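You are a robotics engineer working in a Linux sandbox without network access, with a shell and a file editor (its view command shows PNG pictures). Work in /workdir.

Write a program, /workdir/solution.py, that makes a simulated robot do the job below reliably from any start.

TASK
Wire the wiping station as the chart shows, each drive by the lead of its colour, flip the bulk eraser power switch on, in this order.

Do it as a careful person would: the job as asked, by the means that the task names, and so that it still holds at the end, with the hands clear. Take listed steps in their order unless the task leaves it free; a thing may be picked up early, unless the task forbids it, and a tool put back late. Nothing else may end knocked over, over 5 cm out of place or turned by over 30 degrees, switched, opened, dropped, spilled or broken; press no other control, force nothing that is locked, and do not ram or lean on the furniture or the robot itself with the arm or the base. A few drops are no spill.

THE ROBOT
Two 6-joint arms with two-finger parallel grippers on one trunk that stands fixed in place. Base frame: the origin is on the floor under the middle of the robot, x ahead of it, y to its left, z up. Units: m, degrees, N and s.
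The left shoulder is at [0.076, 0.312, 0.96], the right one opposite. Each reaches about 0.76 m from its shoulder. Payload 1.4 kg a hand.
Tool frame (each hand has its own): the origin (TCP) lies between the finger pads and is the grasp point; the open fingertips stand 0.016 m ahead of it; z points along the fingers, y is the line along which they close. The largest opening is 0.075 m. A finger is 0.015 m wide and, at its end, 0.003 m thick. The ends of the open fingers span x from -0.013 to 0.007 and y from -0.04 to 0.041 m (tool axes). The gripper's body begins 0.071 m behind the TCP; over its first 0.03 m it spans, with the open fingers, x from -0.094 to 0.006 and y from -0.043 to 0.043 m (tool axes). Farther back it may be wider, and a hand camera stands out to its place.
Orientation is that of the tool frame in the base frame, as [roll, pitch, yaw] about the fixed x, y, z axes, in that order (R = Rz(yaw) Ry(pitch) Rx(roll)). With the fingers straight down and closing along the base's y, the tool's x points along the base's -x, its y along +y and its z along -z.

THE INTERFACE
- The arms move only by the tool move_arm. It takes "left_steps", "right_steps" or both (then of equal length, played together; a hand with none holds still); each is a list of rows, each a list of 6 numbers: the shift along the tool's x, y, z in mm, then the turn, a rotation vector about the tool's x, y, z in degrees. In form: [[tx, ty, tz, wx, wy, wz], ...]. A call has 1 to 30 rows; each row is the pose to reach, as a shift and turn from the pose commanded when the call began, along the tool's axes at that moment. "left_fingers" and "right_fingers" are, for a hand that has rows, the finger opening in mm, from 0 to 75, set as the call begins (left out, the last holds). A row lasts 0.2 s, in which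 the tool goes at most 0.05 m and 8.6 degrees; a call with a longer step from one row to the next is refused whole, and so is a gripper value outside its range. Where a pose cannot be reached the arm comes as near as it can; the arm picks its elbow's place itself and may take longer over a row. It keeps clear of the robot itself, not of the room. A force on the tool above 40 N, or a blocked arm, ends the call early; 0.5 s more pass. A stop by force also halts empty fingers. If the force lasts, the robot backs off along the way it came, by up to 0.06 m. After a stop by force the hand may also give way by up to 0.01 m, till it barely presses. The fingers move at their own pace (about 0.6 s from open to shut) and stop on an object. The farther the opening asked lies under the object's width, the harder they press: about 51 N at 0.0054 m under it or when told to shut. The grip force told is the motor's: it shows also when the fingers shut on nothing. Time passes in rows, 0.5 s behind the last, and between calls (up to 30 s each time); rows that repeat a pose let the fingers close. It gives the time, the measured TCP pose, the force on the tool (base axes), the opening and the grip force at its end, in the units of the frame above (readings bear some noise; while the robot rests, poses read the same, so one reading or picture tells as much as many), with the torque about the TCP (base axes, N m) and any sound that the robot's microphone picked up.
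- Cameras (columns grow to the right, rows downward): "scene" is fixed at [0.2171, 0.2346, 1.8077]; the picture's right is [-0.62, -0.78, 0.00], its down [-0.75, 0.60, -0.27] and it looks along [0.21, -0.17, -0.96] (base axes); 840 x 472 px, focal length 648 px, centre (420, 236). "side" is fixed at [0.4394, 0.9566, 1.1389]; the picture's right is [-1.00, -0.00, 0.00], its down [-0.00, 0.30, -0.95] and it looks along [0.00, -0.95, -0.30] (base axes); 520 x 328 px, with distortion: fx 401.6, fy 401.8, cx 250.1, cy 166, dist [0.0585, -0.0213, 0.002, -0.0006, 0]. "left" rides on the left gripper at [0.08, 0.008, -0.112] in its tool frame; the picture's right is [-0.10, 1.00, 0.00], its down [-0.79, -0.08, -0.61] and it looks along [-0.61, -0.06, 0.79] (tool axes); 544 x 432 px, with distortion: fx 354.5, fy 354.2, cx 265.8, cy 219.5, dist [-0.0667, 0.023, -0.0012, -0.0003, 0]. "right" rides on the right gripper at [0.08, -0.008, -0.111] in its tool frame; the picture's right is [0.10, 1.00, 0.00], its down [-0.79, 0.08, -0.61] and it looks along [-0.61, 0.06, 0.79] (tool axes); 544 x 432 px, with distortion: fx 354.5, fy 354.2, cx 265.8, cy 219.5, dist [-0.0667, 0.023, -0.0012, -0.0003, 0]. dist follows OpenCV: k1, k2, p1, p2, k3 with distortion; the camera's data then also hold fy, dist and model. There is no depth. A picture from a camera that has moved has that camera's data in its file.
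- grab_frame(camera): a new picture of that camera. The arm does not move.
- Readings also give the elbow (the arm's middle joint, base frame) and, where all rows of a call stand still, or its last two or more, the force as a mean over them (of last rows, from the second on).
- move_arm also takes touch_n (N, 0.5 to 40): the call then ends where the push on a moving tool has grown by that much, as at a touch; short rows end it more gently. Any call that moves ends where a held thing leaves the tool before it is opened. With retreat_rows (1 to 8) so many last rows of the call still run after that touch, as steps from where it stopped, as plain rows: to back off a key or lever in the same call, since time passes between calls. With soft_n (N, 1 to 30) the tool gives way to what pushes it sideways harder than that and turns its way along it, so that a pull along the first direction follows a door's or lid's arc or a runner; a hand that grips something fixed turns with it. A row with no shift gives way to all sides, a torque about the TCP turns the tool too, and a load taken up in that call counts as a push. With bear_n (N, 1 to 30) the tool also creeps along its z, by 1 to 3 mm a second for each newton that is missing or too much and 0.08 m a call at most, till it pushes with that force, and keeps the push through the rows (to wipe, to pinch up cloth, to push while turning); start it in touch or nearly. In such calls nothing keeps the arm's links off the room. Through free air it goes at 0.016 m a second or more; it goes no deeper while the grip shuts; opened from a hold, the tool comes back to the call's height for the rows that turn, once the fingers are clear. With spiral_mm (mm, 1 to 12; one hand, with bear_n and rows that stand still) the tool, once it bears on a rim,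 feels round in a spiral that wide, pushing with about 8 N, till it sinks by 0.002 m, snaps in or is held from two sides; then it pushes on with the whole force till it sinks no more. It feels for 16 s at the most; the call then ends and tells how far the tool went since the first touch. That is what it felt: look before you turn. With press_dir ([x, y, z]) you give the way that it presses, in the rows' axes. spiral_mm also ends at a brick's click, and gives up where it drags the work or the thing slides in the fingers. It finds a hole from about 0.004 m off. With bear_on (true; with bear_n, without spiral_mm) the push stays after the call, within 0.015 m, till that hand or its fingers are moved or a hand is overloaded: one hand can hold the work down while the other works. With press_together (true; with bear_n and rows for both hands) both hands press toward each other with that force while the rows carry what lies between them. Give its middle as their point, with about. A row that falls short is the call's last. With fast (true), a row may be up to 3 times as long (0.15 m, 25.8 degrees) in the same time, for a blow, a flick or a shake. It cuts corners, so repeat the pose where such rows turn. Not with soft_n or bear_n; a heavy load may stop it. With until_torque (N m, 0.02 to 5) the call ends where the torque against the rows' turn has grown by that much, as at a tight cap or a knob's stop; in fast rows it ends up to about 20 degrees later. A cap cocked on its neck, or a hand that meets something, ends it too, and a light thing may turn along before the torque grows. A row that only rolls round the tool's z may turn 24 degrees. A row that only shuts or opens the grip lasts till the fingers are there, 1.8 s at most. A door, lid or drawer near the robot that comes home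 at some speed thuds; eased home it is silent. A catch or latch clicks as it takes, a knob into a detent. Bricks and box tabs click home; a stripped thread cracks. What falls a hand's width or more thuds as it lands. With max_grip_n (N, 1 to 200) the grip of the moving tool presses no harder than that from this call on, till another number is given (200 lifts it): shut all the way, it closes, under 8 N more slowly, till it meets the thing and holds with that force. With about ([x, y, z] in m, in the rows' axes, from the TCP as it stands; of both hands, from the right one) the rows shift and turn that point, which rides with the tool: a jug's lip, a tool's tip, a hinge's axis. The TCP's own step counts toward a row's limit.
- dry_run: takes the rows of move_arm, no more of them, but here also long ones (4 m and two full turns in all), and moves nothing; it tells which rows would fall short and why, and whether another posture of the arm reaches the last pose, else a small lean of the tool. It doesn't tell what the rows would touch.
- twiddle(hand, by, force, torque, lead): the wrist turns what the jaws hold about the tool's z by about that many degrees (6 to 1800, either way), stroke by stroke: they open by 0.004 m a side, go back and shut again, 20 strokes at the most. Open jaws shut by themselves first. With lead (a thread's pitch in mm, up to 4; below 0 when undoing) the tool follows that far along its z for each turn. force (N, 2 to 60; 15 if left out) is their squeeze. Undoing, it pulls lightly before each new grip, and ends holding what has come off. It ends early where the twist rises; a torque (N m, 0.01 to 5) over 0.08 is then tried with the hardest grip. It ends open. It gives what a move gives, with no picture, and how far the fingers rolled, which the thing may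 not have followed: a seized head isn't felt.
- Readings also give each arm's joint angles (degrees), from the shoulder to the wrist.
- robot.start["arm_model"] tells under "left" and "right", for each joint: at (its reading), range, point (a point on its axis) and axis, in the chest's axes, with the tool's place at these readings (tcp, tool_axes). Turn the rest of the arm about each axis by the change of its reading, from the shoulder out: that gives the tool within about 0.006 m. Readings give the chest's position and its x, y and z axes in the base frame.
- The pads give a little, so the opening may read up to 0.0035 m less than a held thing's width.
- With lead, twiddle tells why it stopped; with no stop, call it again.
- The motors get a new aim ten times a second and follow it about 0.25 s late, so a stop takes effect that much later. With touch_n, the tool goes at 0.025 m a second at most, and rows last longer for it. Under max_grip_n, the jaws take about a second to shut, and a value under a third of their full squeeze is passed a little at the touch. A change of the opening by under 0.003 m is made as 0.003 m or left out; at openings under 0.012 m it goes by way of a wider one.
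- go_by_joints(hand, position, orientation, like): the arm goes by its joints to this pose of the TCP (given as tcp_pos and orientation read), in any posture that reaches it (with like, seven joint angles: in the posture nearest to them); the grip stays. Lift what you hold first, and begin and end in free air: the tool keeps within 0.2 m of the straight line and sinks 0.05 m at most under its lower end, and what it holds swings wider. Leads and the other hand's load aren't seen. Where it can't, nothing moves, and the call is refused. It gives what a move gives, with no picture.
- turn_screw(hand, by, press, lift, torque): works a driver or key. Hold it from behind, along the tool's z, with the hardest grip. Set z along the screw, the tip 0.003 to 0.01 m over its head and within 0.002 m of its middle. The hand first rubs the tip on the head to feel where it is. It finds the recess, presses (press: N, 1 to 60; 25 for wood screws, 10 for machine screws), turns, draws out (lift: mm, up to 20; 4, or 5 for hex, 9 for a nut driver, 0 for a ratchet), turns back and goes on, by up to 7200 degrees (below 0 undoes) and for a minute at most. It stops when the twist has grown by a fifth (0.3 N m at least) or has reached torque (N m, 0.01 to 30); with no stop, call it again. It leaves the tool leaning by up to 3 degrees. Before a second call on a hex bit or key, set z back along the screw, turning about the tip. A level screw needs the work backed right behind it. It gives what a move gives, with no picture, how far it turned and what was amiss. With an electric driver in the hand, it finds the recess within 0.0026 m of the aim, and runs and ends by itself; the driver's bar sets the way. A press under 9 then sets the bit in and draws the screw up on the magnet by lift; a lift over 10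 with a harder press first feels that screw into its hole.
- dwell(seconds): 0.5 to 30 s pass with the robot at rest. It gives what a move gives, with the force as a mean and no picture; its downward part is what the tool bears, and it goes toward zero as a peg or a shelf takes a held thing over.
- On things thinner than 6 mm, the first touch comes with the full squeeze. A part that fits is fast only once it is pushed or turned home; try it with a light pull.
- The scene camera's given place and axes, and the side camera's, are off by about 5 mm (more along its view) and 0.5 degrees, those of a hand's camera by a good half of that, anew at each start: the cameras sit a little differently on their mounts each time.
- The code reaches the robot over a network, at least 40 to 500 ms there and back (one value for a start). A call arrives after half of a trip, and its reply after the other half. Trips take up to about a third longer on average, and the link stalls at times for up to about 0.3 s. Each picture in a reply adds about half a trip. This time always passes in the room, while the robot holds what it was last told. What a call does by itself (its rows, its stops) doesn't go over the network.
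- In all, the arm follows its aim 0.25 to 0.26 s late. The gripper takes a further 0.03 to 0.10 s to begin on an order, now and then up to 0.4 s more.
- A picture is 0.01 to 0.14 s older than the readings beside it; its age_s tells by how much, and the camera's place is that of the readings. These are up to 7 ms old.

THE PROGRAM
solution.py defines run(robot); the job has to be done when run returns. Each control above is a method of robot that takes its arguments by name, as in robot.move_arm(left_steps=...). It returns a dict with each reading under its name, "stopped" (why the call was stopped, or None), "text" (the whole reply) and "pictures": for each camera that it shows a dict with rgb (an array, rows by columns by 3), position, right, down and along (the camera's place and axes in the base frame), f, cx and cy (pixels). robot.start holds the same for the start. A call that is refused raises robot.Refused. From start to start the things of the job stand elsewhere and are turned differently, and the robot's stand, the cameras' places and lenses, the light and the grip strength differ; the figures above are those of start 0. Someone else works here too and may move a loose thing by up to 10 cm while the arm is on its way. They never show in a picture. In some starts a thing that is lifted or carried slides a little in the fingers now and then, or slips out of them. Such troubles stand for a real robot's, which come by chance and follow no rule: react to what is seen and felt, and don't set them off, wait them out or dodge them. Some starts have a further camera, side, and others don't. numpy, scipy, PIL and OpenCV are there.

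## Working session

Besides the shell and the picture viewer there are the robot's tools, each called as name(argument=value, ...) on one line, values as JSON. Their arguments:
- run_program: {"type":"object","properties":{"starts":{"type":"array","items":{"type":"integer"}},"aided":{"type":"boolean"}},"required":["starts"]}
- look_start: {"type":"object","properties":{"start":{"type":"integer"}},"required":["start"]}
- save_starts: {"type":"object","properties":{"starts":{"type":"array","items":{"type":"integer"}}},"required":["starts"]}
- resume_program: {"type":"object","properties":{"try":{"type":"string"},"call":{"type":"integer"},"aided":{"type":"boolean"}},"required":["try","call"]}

Start 0 reads:
t: 0.0
left_tcp_pos: [0.2482, 0.48, 1.0008]
left_orientation: [179.5, -0.3, -179.4]
left_ft_force: [-0.7, 0.3, -0.4]
left_wrist_torque: [-0.01, -0.03, 0.04]
left_grip_width: 0.0749
left_grip_force: 0.1
left_joint angles: [-37.6, 4.8, 0.0, 94.9, 80.2, 90.6, -37.0]
left_elbow: [0.0941, 0.3258, 1.223]
right_tcp_pos: [0.2543, -0.0953, 1.0038]
right_orientation: [179.5, -0.2, -179.2]
right_ft_force: [-1.4, 0.3, -0.5]
right_wrist_torque: [0.01, -0.02, 0.0]
right_grip_width: 0.0749
right_grip_force: 0.0
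right_joint angles: [40.5, 9.3, 0.0, 89.1, 81.4, 89.5, 39.7]
right_elbow: [0.1079, -0.259, 1.221]
chest position: [0.0, 0.0, 0.96]
chest axes: [[1.0, 0.0, 0.0], [0.0, 1.0, 0.0], [0.0, 0.0, 1.0]]
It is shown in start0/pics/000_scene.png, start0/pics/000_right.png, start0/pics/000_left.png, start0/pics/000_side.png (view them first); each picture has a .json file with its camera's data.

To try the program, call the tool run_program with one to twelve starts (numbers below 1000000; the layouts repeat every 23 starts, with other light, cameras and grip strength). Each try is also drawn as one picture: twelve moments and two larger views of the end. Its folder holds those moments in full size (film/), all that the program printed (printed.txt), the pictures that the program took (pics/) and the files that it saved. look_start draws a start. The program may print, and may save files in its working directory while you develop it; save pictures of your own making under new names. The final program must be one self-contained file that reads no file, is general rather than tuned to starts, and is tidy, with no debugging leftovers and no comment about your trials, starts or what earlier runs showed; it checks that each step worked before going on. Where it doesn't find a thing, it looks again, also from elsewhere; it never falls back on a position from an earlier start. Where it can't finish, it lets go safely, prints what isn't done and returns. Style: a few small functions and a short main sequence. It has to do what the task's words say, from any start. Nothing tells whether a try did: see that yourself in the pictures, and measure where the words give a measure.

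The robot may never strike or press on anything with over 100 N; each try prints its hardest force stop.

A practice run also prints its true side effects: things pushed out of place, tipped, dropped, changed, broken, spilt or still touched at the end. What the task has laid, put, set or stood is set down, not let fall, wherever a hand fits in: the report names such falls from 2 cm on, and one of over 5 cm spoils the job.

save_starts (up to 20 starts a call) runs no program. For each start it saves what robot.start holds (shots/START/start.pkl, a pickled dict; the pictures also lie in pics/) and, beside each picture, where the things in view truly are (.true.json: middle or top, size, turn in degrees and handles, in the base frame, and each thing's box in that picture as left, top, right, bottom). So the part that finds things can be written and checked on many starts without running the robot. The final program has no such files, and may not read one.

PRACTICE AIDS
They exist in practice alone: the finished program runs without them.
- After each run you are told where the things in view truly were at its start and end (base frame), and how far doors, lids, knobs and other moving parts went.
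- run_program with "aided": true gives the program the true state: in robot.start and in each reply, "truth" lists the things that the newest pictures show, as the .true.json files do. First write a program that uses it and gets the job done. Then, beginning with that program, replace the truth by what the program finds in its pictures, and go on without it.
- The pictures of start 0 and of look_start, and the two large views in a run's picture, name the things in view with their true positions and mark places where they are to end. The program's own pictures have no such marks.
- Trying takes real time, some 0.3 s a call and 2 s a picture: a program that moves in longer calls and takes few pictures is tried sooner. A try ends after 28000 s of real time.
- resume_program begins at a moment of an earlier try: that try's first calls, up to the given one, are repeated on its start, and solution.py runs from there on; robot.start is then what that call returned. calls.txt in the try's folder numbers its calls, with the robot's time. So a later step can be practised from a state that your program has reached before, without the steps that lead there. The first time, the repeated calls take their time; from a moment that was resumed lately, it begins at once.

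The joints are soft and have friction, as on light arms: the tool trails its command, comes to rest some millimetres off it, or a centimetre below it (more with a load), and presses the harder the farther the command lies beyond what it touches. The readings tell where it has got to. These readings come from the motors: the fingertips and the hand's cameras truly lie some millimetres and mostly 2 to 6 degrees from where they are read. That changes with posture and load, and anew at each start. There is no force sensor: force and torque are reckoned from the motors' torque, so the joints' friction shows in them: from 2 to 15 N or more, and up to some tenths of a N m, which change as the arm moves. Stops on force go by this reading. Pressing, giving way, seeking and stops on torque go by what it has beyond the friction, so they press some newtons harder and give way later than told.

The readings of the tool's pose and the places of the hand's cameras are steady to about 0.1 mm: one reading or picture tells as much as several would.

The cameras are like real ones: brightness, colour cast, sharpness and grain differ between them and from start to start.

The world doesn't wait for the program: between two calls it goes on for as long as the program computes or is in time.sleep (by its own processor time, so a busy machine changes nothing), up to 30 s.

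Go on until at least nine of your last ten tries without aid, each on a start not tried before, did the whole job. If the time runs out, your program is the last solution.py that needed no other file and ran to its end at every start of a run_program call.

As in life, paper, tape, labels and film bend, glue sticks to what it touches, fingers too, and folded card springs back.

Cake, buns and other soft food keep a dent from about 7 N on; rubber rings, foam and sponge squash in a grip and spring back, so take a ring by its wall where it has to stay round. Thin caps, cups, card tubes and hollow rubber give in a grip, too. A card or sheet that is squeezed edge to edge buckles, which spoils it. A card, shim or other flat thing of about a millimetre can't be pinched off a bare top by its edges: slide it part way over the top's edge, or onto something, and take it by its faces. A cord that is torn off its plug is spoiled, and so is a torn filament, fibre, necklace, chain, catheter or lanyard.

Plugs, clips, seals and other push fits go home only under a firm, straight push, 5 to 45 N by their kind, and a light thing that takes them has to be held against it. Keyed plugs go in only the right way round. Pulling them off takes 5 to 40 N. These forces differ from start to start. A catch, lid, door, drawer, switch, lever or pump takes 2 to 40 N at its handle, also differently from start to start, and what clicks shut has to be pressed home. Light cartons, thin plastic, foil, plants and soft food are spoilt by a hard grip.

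```bash
cd /workdir; ls -laR . | head -50; cat start0/pics/*.json; nproc; free -g; python3 -V
```

```text
.:
total 16
drwxr-xr-x  4 agent agent 4096 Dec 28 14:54 .
drwxr-xr-x 22 root  root  4096 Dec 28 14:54 ..
drwxr-xr-x  2 agent agent 4096 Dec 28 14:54 pics
drwxr-xr-x  3 agent agent 4096 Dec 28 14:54 start0

./pics:
total 8
drwxr-xr-x 2 agent agent 4096 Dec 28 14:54 .
drwxr-xr-x 4 agent agent 4096 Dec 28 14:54 ..

./start0:
total 12
drwxr-xr-x 3 agent agent 4096 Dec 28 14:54 .
drwxr-xr-x 4 agent agent 4096 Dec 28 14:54 ..
drwxr-xr-x 2 agent agent 4096 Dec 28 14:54 pics

./start0/pics:
total 1492
drwxr-xr-x 2 agent agent   4096 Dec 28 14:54 .
drwxr-xr-x 3 agent agent   4096 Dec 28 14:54 ..
-rw-r--r-- 1 agent agent    277 Jan  1  1970 000_left.json
-rw-r--r-- 1 agent agent 300664 Jan  1  1970 000_left.png
-rw-r--r-- 1 agent agent    277 Jan  1  1970 000_right.json
-rw-r--r-- 1 agent agent 310631 Jan  1  1970 000_right.png
-rw-r--r-- 1 agent agent    199 Jan  1  1970 000_scene.json
-rw-r--r-- 1 agent agent 615815 Jan  1  1970 000_scene.png
-rw-r--r-- 1 agent agent    273 Jan  1  1970 000_side.json
-rw-r--r-- 1 agent agent 268224 Jan  1  1970 000_side.png
{"position": [0.1685, 0.486, 1.1125], "right": [0.0878, 0.9961, 0.0062], "down": [0.7909, -0.0734, 0.6075], "along": [0.6056, -0.0484, -0.7942], "f": 354.5, "cx": 265.8, "cy": 219.5, "fy": 354.2, "dist": [-0.0667, 0.023, -0.0012, -0.0003, 0], "model": "radial", "age_s": 0.023}{"position": [0.1736, -0.1044, 1.1158], "right": [-0.1111, 0.9938, 0.0069], "down": [0.7879, 0.0839, 0.6101], "along": [0.6056, 0.0731, -0.7924], "f": 354.5, "cx": 265.8, "cy": 219.5, "fy": 354.2, "dist": [-0.0667, 0.023, -0.0012, -0.0003, 0], "model": "radial", "age_s": 0.02}{"position": [0.2171, 0.2346, 1.8077], "right": [-0.6232, -0.7821, 0.0], "down":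 [-0.7532, 0.6001, -0.2693], "along": [0.2106, -0.1678, -0.9631], "f": 648.4, "cx": 420.0, "cy": 236.0, "age_s": 0.037}{"position": [0.4394, 0.9566, 1.1389], "right": [-1.0, -0.0011, 0.0], "down": [-0.0003, 0.3005, -0.9538], "along": [0.001, -0.9538, -0.3005], "f": 401.6, "cx": 250.1, "cy": 166.0, "fy": 401.8, "dist": [0.0585, -0.0213, 0.002, -0.0006, 0], "model": "radial", "age_s": 0.039}2
               total        used        free      shared  buff/cache   available
Mem:               3           0           3           0           0           3
Swap:              0           0           0
Python 3.13.15
```

View /workdir/start0/pics/000_scene.png

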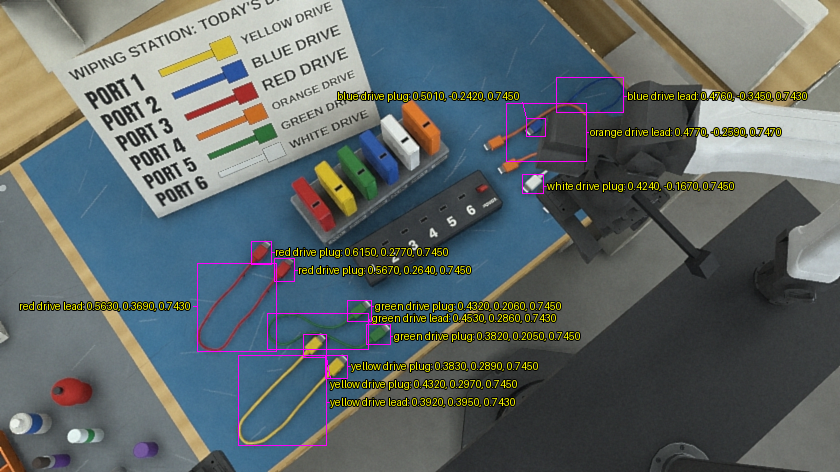

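View /workdir/start0/pics/000_right.png

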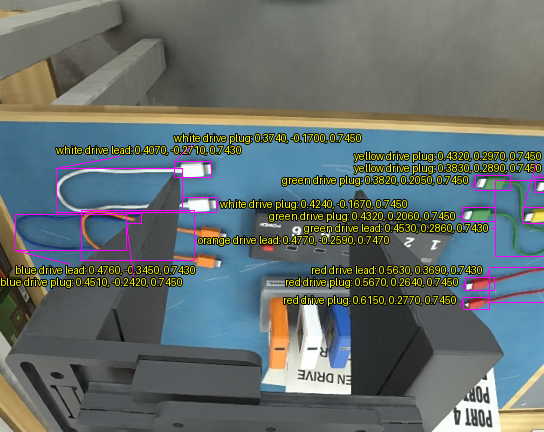

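View /workdir/start0/pics/000_left.png

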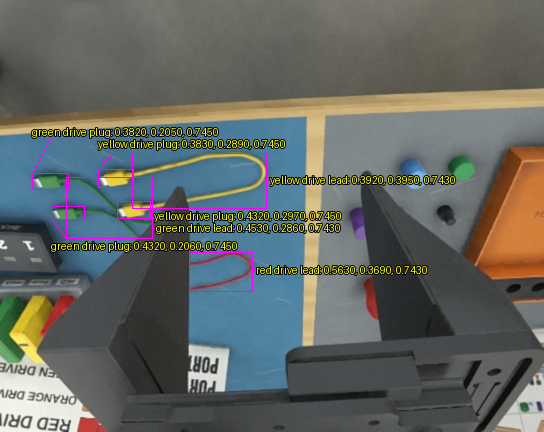

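View /workdir/start0/pics/000_side.png

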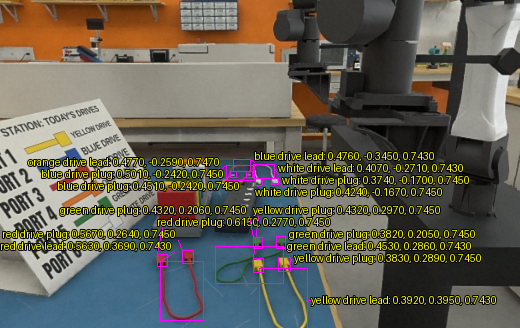

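save_starts(starts=[0,1,2,3,4,5,6,7,8,9,10,11])

```text
shots/0: start.pkl, pics/000_scene.true.json, pics/000_right.true.json, pics/000_left.true.json, pics/000_side.true.json
shots/1: start.pkl, pics/000_scene.true.json, pics/000_right.true.json, pics/000_left.true.json, pics/000_side.true.json
shots/2: start.pkl, pics/000_scene.true.json, pics/000_right.true.json, pics/000_left.true.json, pics/000_side.true.json
shots/3: start.pkl, pics/000_scene.true.json, pics/000_right.true.json, pics/000_left.true.json, pics/000_side.true.json
shots/4: start.pkl, pics/000_scene.true.json, pics/000_right.true.json, pics/000_left.true.json, pics/000_side.true.json
shots/5: start.pkl, pics/000_scene.true.json, pics/000_right.true.json, pics/000_left.true.json, pics/000_side.true.json
shots/6: start.pkl, pics/000_scene.true.json, pics/000_right.true.json, pics/000_left.true.json, pics/000_side.true.json
shots/7: start.pkl, pics/000_scene.true.json, pics/000_right.true.json, pics/000_left.true.json, pics/000_side.true.json
shots/8: start.pkl, pics/000_scene.true.json, pics/000_right.true.json, pics/000_left.true.json, pics/000_side.true.json
shots/9: start.pkl, pics/000_scene.true.json, pics/000_right.true.json, pics/000_left.true.json, pics/000_side.true.json
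shots/10: start.pkl, pics/000_scene.true.json, pics/000_right.true.json, pics/000_left.true.json, pics/000_side.true.json
shots/11: start.pkl, pics/000_scene.true.json, pics/000_right.true.json, pics/000_left.true.json, pics/000_side.true.json
```

save_starts(starts=[12,13,14,15,16,17,18,19,20,21,22])

```text
shots/12: start.pkl, pics/000_scene.true.json, pics/000_right.true.json, pics/000_left.true.json, pics/000_side.true.json
shots/13: start.pkl, pics/000_scene.true.json, pics/000_right.true.json, pics/000_left.true.json, pics/000_side.true.json
shots/14: start.pkl, pics/000_scene.true.json, pics/000_right.true.json, pics/000_left.true.json, pics/000_side.true.json
shots/15: start.pkl, pics/000_scene.true.json, pics/000_right.true.json, pics/000_left.true.json, pics/000_side.true.json
shots/16: start.pkl, pics/000_scene.true.json, pics/000_right.true.json, pics/000_left.true.json, pics/000_side.true.json
shots/17: start.pkl, pics/000_scene.true.json, pics/000_right.true.json, pics/000_left.true.json, pics/000_side.true.json
shots/18: start.pkl, pics/000_scene.true.json, pics/000_right.true.json, pics/000_left.true.json, pics/000_side.true.json
shots/19: start.pkl, pics/000_scene.true.json, pics/000_right.true.json, pics/000_left.true.json, pics/000_side.true.json
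shots/20: start.pkl, pics/000_scene.true.json, pics/000_right.true.json, pics/000_left.true.json, pics/000_side.true.json
shots/21: start.pkl, pics/000_scene.true.json, pics/000_right.true.json, pics/000_left.true.json, pics/000_side.true.json
shots/22: start.pkl, pics/000_scene.true.json, pics/000_right.true.json, pics/000_left.true.json, pics/000_side.true.json
```

```bash
cd /workdir; ls -R shots/0; cat shots/0/pics/000_scene.true.json; echo; python3 -c "
import pickle
d=pickle.load(open('shots/0/start.pkl','rb'))
for k,v in d.items():
    if k=='pictures':
        for c,p in v.items(): print(c,{a:(b if a!='rgb' else b.shape) for a,b in p.items()})
    else: print(k,':',v)
"; pip list 2>/dev/null
```

```text
shots/0:
pics
start.pkl

shots/0/pics:
000_left.json
000_left.png
000_left.true.json
000_right.json
000_right.png
000_right.true.json
000_scene.json
000_scene.png
000_scene.true.json
000_side.json
000_side.png
000_side.true.json
{"time_s": 0.0, "things": [{"name": "red drive lead", "centre": [0.563, 0.369, 0.743], "corners": [[0.61, 0.296, 0.745], [0.56, 0.437, 0.742], [0.523, 0.422, 0.742], [0.562, 0.282, 0.745]], "top_z": 0.745, "box": [197, 263, 276, 351]}, {"name": "red drive plug", "centre": [0.567, 0.264, 0.745], "size": [0.017, 0.01, 0.043], "yaw": -164.0, "tilt": 90, "foot_top_z": [0.74, 0.75], "box": [274, 258, 294, 281]}, {"name": "red drive plug", "centre": [0.615, 0.277, 0.745], "size": [0.017, 0.01, 0.043], "yaw": -164.0, "tilt": 90, "foot_top_z": [0.74, 0.75], "box": [251, 241, 271, 264]}, {"name": "yellow drive lead", "centre": [0.392, 0.395, 0.743], "corners": [[0.429, 0.316, 0.745], [0.399, 0.465, 0.742], [0.37, 0.462, 0.742], [0.38, 0.309, 0.745]], "top_z": 0.745, "box": [238, 355, 326, 445]}, {"name": "yellow drive plug", "centre": [0.383, 0.289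, 0.745], "size": [0.017, 0.01, 0.043], "yaw": -172.0, "tilt": 90, "foot_top_z": [0.74, 0.75], "box": [325, 355, 347, 378]}, {"name": "yellow drive plug", "centre": [0.432, 0.297, 0.745], "size": [0.017, 0.01, 0.043], "yaw": -172.0, "tilt": 90, "foot_top_z": [0.74, 0.75], "box": [303, 334, 326, 357]}, {"name": "green drive lead", "centre": [0.453, 0.286, 0.743], "corners": [[0.508, 0.323, 0.742], [0.485, 0.345, 0.742], [0.382, 0.224, 0.745], [0.431, 0.226, 0.745]], "top_z": 0.745, "box": [267, 313, 368, 349]}, {"name": "green drive plug", "centre": [0.382, 0.205, 0.745], "size": [0.017, 0.01, 0.043], "yaw": -178.0, "tilt": 90, "foot_top_z": [0.74, 0.75], "box": [366, 324, 390, 344]}, {"name": "green drive plug", "centre": [0.432, 0.206, 0.745], "size": [0.017, 0.01, 0.043], "yaw": -178.0, "tilt": 90, "foot_top_z": [0.74, 0.75], "box": [347, 300, 371, 321]}, {"name": "blue drive lead", "centre": [0.476, -0.345, 0.743], "corners": [[0.492, -0.411, 0.742], [0.501, -0.261, 0.745], [0.451, -0.262, 0.745], [0.457, -0.41, 0.742]], "top_z": 0.745, "box": [556, 77, 623, 112]}, {"name": "blue drive plug", "centre": [0.451, -0.242, 0.745], "size": [0.017, 0.01, 0.043], "yaw": 0.0, "tilt": 90, "foot_top_z": [0.74, 0.75]}, {"name": "blue drive plug", "centre": [0.501, -0.242, 0.745], "size": [0.017, 0.01, 0.043], "yaw": 0.0, "tilt": 90, "foot_top_z": [0.74, 0.75], "box": [526, 118, 545, 136]}, {"name": "white drive lead", "centre": [0.407, -0.271, 0.743], "corners": [[0.436, -0.331, 0.742], [0.425, -0.186, 0.745], [0.375, -0.19, 0.745], [0.397, -0.336, 0.742]], "top_z": 0.745}, {"name": "white drive plug", "centre": [0.374, -0.17, 0.745], "size": [0.017, 0.01, 0.043], "yaw": 4.0, "tilt": 90, "foot_top_z": [0.74, 0.75]}, {"name": "white drive plug", "centre": [0.424, -0.167, 0.745], "size":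 [0.017, 0.01, 0.043], "yaw": 4.0, "tilt": 90, "foot_top_z": [0.74, 0.75], "box": [522, 174, 543, 193]}, {"name": "orange drive lead", "centre": [0.477, -0.259, 0.747], "corners": [[0.518, -0.184, 0.745], [0.469, -0.175, 0.745], [0.441, -0.312, 0.747], [0.493, -0.318, 0.746]], "top_z": 0.753, "box": [506, 103, 586, 161]}]}
stopped : None
text : t: 0.0
left_tcp_pos: [0.2482, 0.48, 1.0008]
left_orientation: [179.5, -0.3, -179.4]
left_ft_force: [-0.7, 0.3, -0.4]
left_wrist_torque: [-0.01, -0.03, 0.04]
left_grip_width: 0.0749
left_grip_force: 0.1
left_joint angles: [-37.6, 4.8, 0.0, 94.9, 80.2, 90.6, -37.0]
left_elbow: [0.0941, 0.3258, 1.223]
right_tcp_pos: [0.2543, -0.0953, 1.0038]
right_orientation: [179.5, -0.2, -179.2]
right_ft_force: [-1.4, 0.3, -0.5]
right_wrist_torque: [0.01, -0.02, 0.0]
right_grip_width: 0.0749
right_grip_force: 0.0
right_joint angles: [40.5, 9.3, 0.0, 89.1, 81.4, 89.5, 39.7]
right_elbow: [0.1079, -0.259, 1.221]
chest position: [0.0, 0.0, 0.96]
chest axes: [[1.0, 0.0, 0.0], [0.0, 1.0, 0.0], [0.0, 0.0, 1.0]]
t : 0.0
left_tcp_pos : [0.2482, 0.48, 1.0008]
left_orientation : [179.5, -0.3, -179.4]
left_ft_force : [-0.7, 0.3, -0.4]
left_wrist_torque : [-0.01, -0.03, 0.04]
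left_grip_width : 0.0749
left_grip_force : 0.1
left_joint angles : [-37.6, 4.8, 0.0, 94.9, 80.2, 90.6, -37.0]
left_elbow : [0.0941, 0.3258, 1.223]
right_tcp_pos : [0.2543, -0.0953, 1.0038]
right_orientation : [179.5, -0.2, -179.2]
right_ft_force : [-1.4, 0.3, -0.5]
right_wrist_torque : [0.01, -0.02, 0.0]
right_grip_width : 0.0749
right_grip_force : 0.0
right_joint angles : [40.5, 9.3, 0.0, 89.1, 81.4, 89.5, 39.7]
right_elbow : [0.1079, -0.259, 1.221]
chest position : [0.0, 0.0, 0.96]
chest axes : [[1.0, 0.0, 0.0], [0.0, 1.0, 0.0], [0.0, 0.0, 1.0]]
scene {'position': array([0.2171, 0.2346, 1.8077]), 'right': array([-0.6232, -0.7821,  0.    ]), 'down': array([-0.7532,  0.6001, -0.2693]), 'along': array([ 0.2106, -0.1678, -0.9631]), 'f': 648.4, 'cx': 420.0, 'cy': 236.0, 'age_s': 0.037, 'rgb': (472, 840, 3)}
right {'position': array([ 0.1736, -0.1044,  1.1158]), 'right': array([-0.1111,  0.9938,  0.0069]), 'down': array([0.7879, 0.0839, 0.6101]), 'along': array([ 0.6056,  0.0731, -0.7924]), 'f': 354.5, 'cx': 265.8, 'cy': 219.5, 'fy': 354.2, 'dist': array([-0.0667,  0.023 , -0.0012, -0.0003,  0.    ]), 'model': 'radial', 'age_s': 0.02, 'rgb': (432, 544, 3)}
left {'position': array([0.1685, 0.486 , 1.1125]), 'right': array([0.0878, 0.9961, 0.0062]), 'down': array([ 0.7909, -0.0734,  0.6075]), 'along': array([ 0.6056, -0.0484, -0.7942]), 'f': 354.5, 'cx': 265.8, 'cy': 219.5, 'fy': 354.2, 'dist': array([-0.0667,  0.023 , -0.0012, -0.0003,  0.    ]), 'model': 'radial', 'age_s': 0.023, 'rgb': (432, 544, 3)}
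side {'position': array([0.4394, 0.9566, 1.1389]), 'right': array([-1.    , -0.0011,  0.    ]), 'down': array([-3.000e-04,  3.005e-01, -9.538e-01]), 'along': array([ 0.001 , -0.9538, -0.3005]), 'f': 401.6, 'cx': 250.1, 'cy': 166.0, 'fy': 401.8, 'dist': array([ 0.0585, -0.0213,  0.002 , -0.0006,  0.    ]), 'model': 'radial', 'age_s': 0.039, 'rgb': (328, 520, 3)}
arm_model : {'left': {'at': [-37.56, 4.83, 0.0, 94.92, 80.21, 90.55, -36.98], 'range': [[-148.0, 173.0], [-88.0, 118.0], [0.0, 0.0], [2.0, 175.0], [-88.0, 88.0], [2.0, 178.0], [-118.0, 118.0]], 'point': [[0.06, 0.3, -0.0409], [0.0759, 0.3122, 0.0], [0.0759, 0.3122, 0.0], [0.0935, 0.3257, 0.2631], [0.293, 0.4791, 0.2807], [0.3243, 0.5032, 0.2067], [0.2928, 0.4794, 0.1714]], 'axis': [[0.0, 0.0, -1.0], [-0.6096, 0.7927, 0.0], [0.0, 0.0, 0.0], [-0.6096, 0.7927, 0.0], [-0.6096, 0.7927, 0.0], [0.7927, 0.6096, 0.0006], [0.0054, -0.008, 1.0]], 'slides': [False, False, False, False, False, False, False], 'tcp': [0.2481, 0.48, 0.0406], 'tool_axes': [[-0.9999, -0.0101, 0.0053], [-0.0101, 0.9999, 0.008], [-0.0054, 0.008, -1.0]]}, 'right': {'at': [40.49, 9.29, 0.0, 89.14, 81.43, 89.51, 39.68], 'range': [[-148.0, 173.0], [-88.0, 118.0], [0.0, 0.0], [2.0, 175.0], [-88.0, 88.0], [2.0, 178.0], [-118.0, 118.0]], 'point': [[0.06, -0.3, -0.0409], [0.0752, -0.287, 0.0], [0.0752, -0.287, 0.0], [0.1076, -0.2593, 0.2605], [0.2986, -0.0963, 0.284], [0.3288, -0.0705, 0.2101], [0.2986, -0.0959, 0.1747]], 'axis': [[0.0, 0.0, 1.0], [-0.6493, 0.7605, 0.0], [0.0, 0.0, 0.0], [-0.6493, 0.7605, 0.0], [-0.6493, 0.7605, 0.0], [-0.7605, -0.6493, -0.0026], [-0.0036, 0.0082, -1.0]], 'slides': [False, False, False, False, False, False, False], 'tcp': [0.2542, -0.0954, 0.0439], 'tool_axes': [[-0.9999, -0.0142, 0.0035], [-0.0142, 0.9999, 0.0083], [-0.0036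, 0.0082, -1.0]]}}
```

```bash
cd /workdir; python3 -c "
import numpy, scipy, cv2, PIL; print(numpy.__version__, scipy.__version__, cv2.__version__, PIL.__version__)
"; python3 -c "import torch" ; python3 -c "import sklearn"; python3 -c "import matplotlib"; which gcc g++ cc; mkdir -p tmp; cat > tmp/mont.py <<'E'
import cv2, sys, numpy as np
def mont(files, cols, out, scale=1.0):
    ims=[cv2.imread(f) if isinstance(f,str) else f for f in files]
    h=max(i.shape[0] for i in ims); w=max(i.shape[1] for i in ims)
    rows=(len(ims)+cols-1)//cols
    M=np.zeros((rows*h,cols*w,3),np.uint8)
    for k,i in enumerate(ims):
        M[k//cols*h:k//cols*h+i.shape[0],k%cols*w:k%cols*w+i.shape[1]]=i
    if scale!=1: M=cv2.resize(M,None,fx=scale,fy=scale,interpolation=cv2.INTER_AREA if scale<1 else cv2.INTER_CUBIC)
    cv2.imwrite(out,M)
if __name__=='__main__':
    mont(sys.argv[4:],int(sys.argv[2]),sys.argv[1],float(sys.argv[3]))
E
python3 tmp/mont.py tmp/a.png 2 1 shots/{0,1,2,3,4,5}/pics/000_scene.png
python3 tmp/mont.py tmp/b.png 2 1 shots/{6,7,8,9,10,11}/pics/000_scene.png
python3 tmp/mont.py tmp/c.png 2 1 shots/{12,13,14,15,16,17}/pics/000_scene.png
python3 tmp/mont.py tmp/d.png 2 1 shots/{18,19,20,21,22}/pics/000_scene.png
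```

```text
2.3.5 1.16.1 4.12.0 12.3.0Traceback (most recent call last):
  File "<string>", line 1, in <module>
    import torch
ModuleNotFoundError: No module named 'torch'
Traceback (most recent call last):
  File "<string>", line 1, in <module>
    import sklearn
ModuleNotFoundError: No module named 'sklearn'
Traceback (most recent call last):
  File "<string>", line 1, in <module>
    import matplotlib
ModuleNotFoundError: No module named 'matplotlib'
which: no gcc in (/usr/local/sbin:/usr/local/bin:/usr/sbin:/usr/bin:/sbin:/bin)
which: no g++ in (/usr/local/sbin:/usr/local/bin:/usr/sbin:/usr/bin:/sbin:/bin)
which: no cc in (/usr/local/sbin:/usr/local/bin:/usr/sbin:/usr/bin:/sbin:/bin)
```

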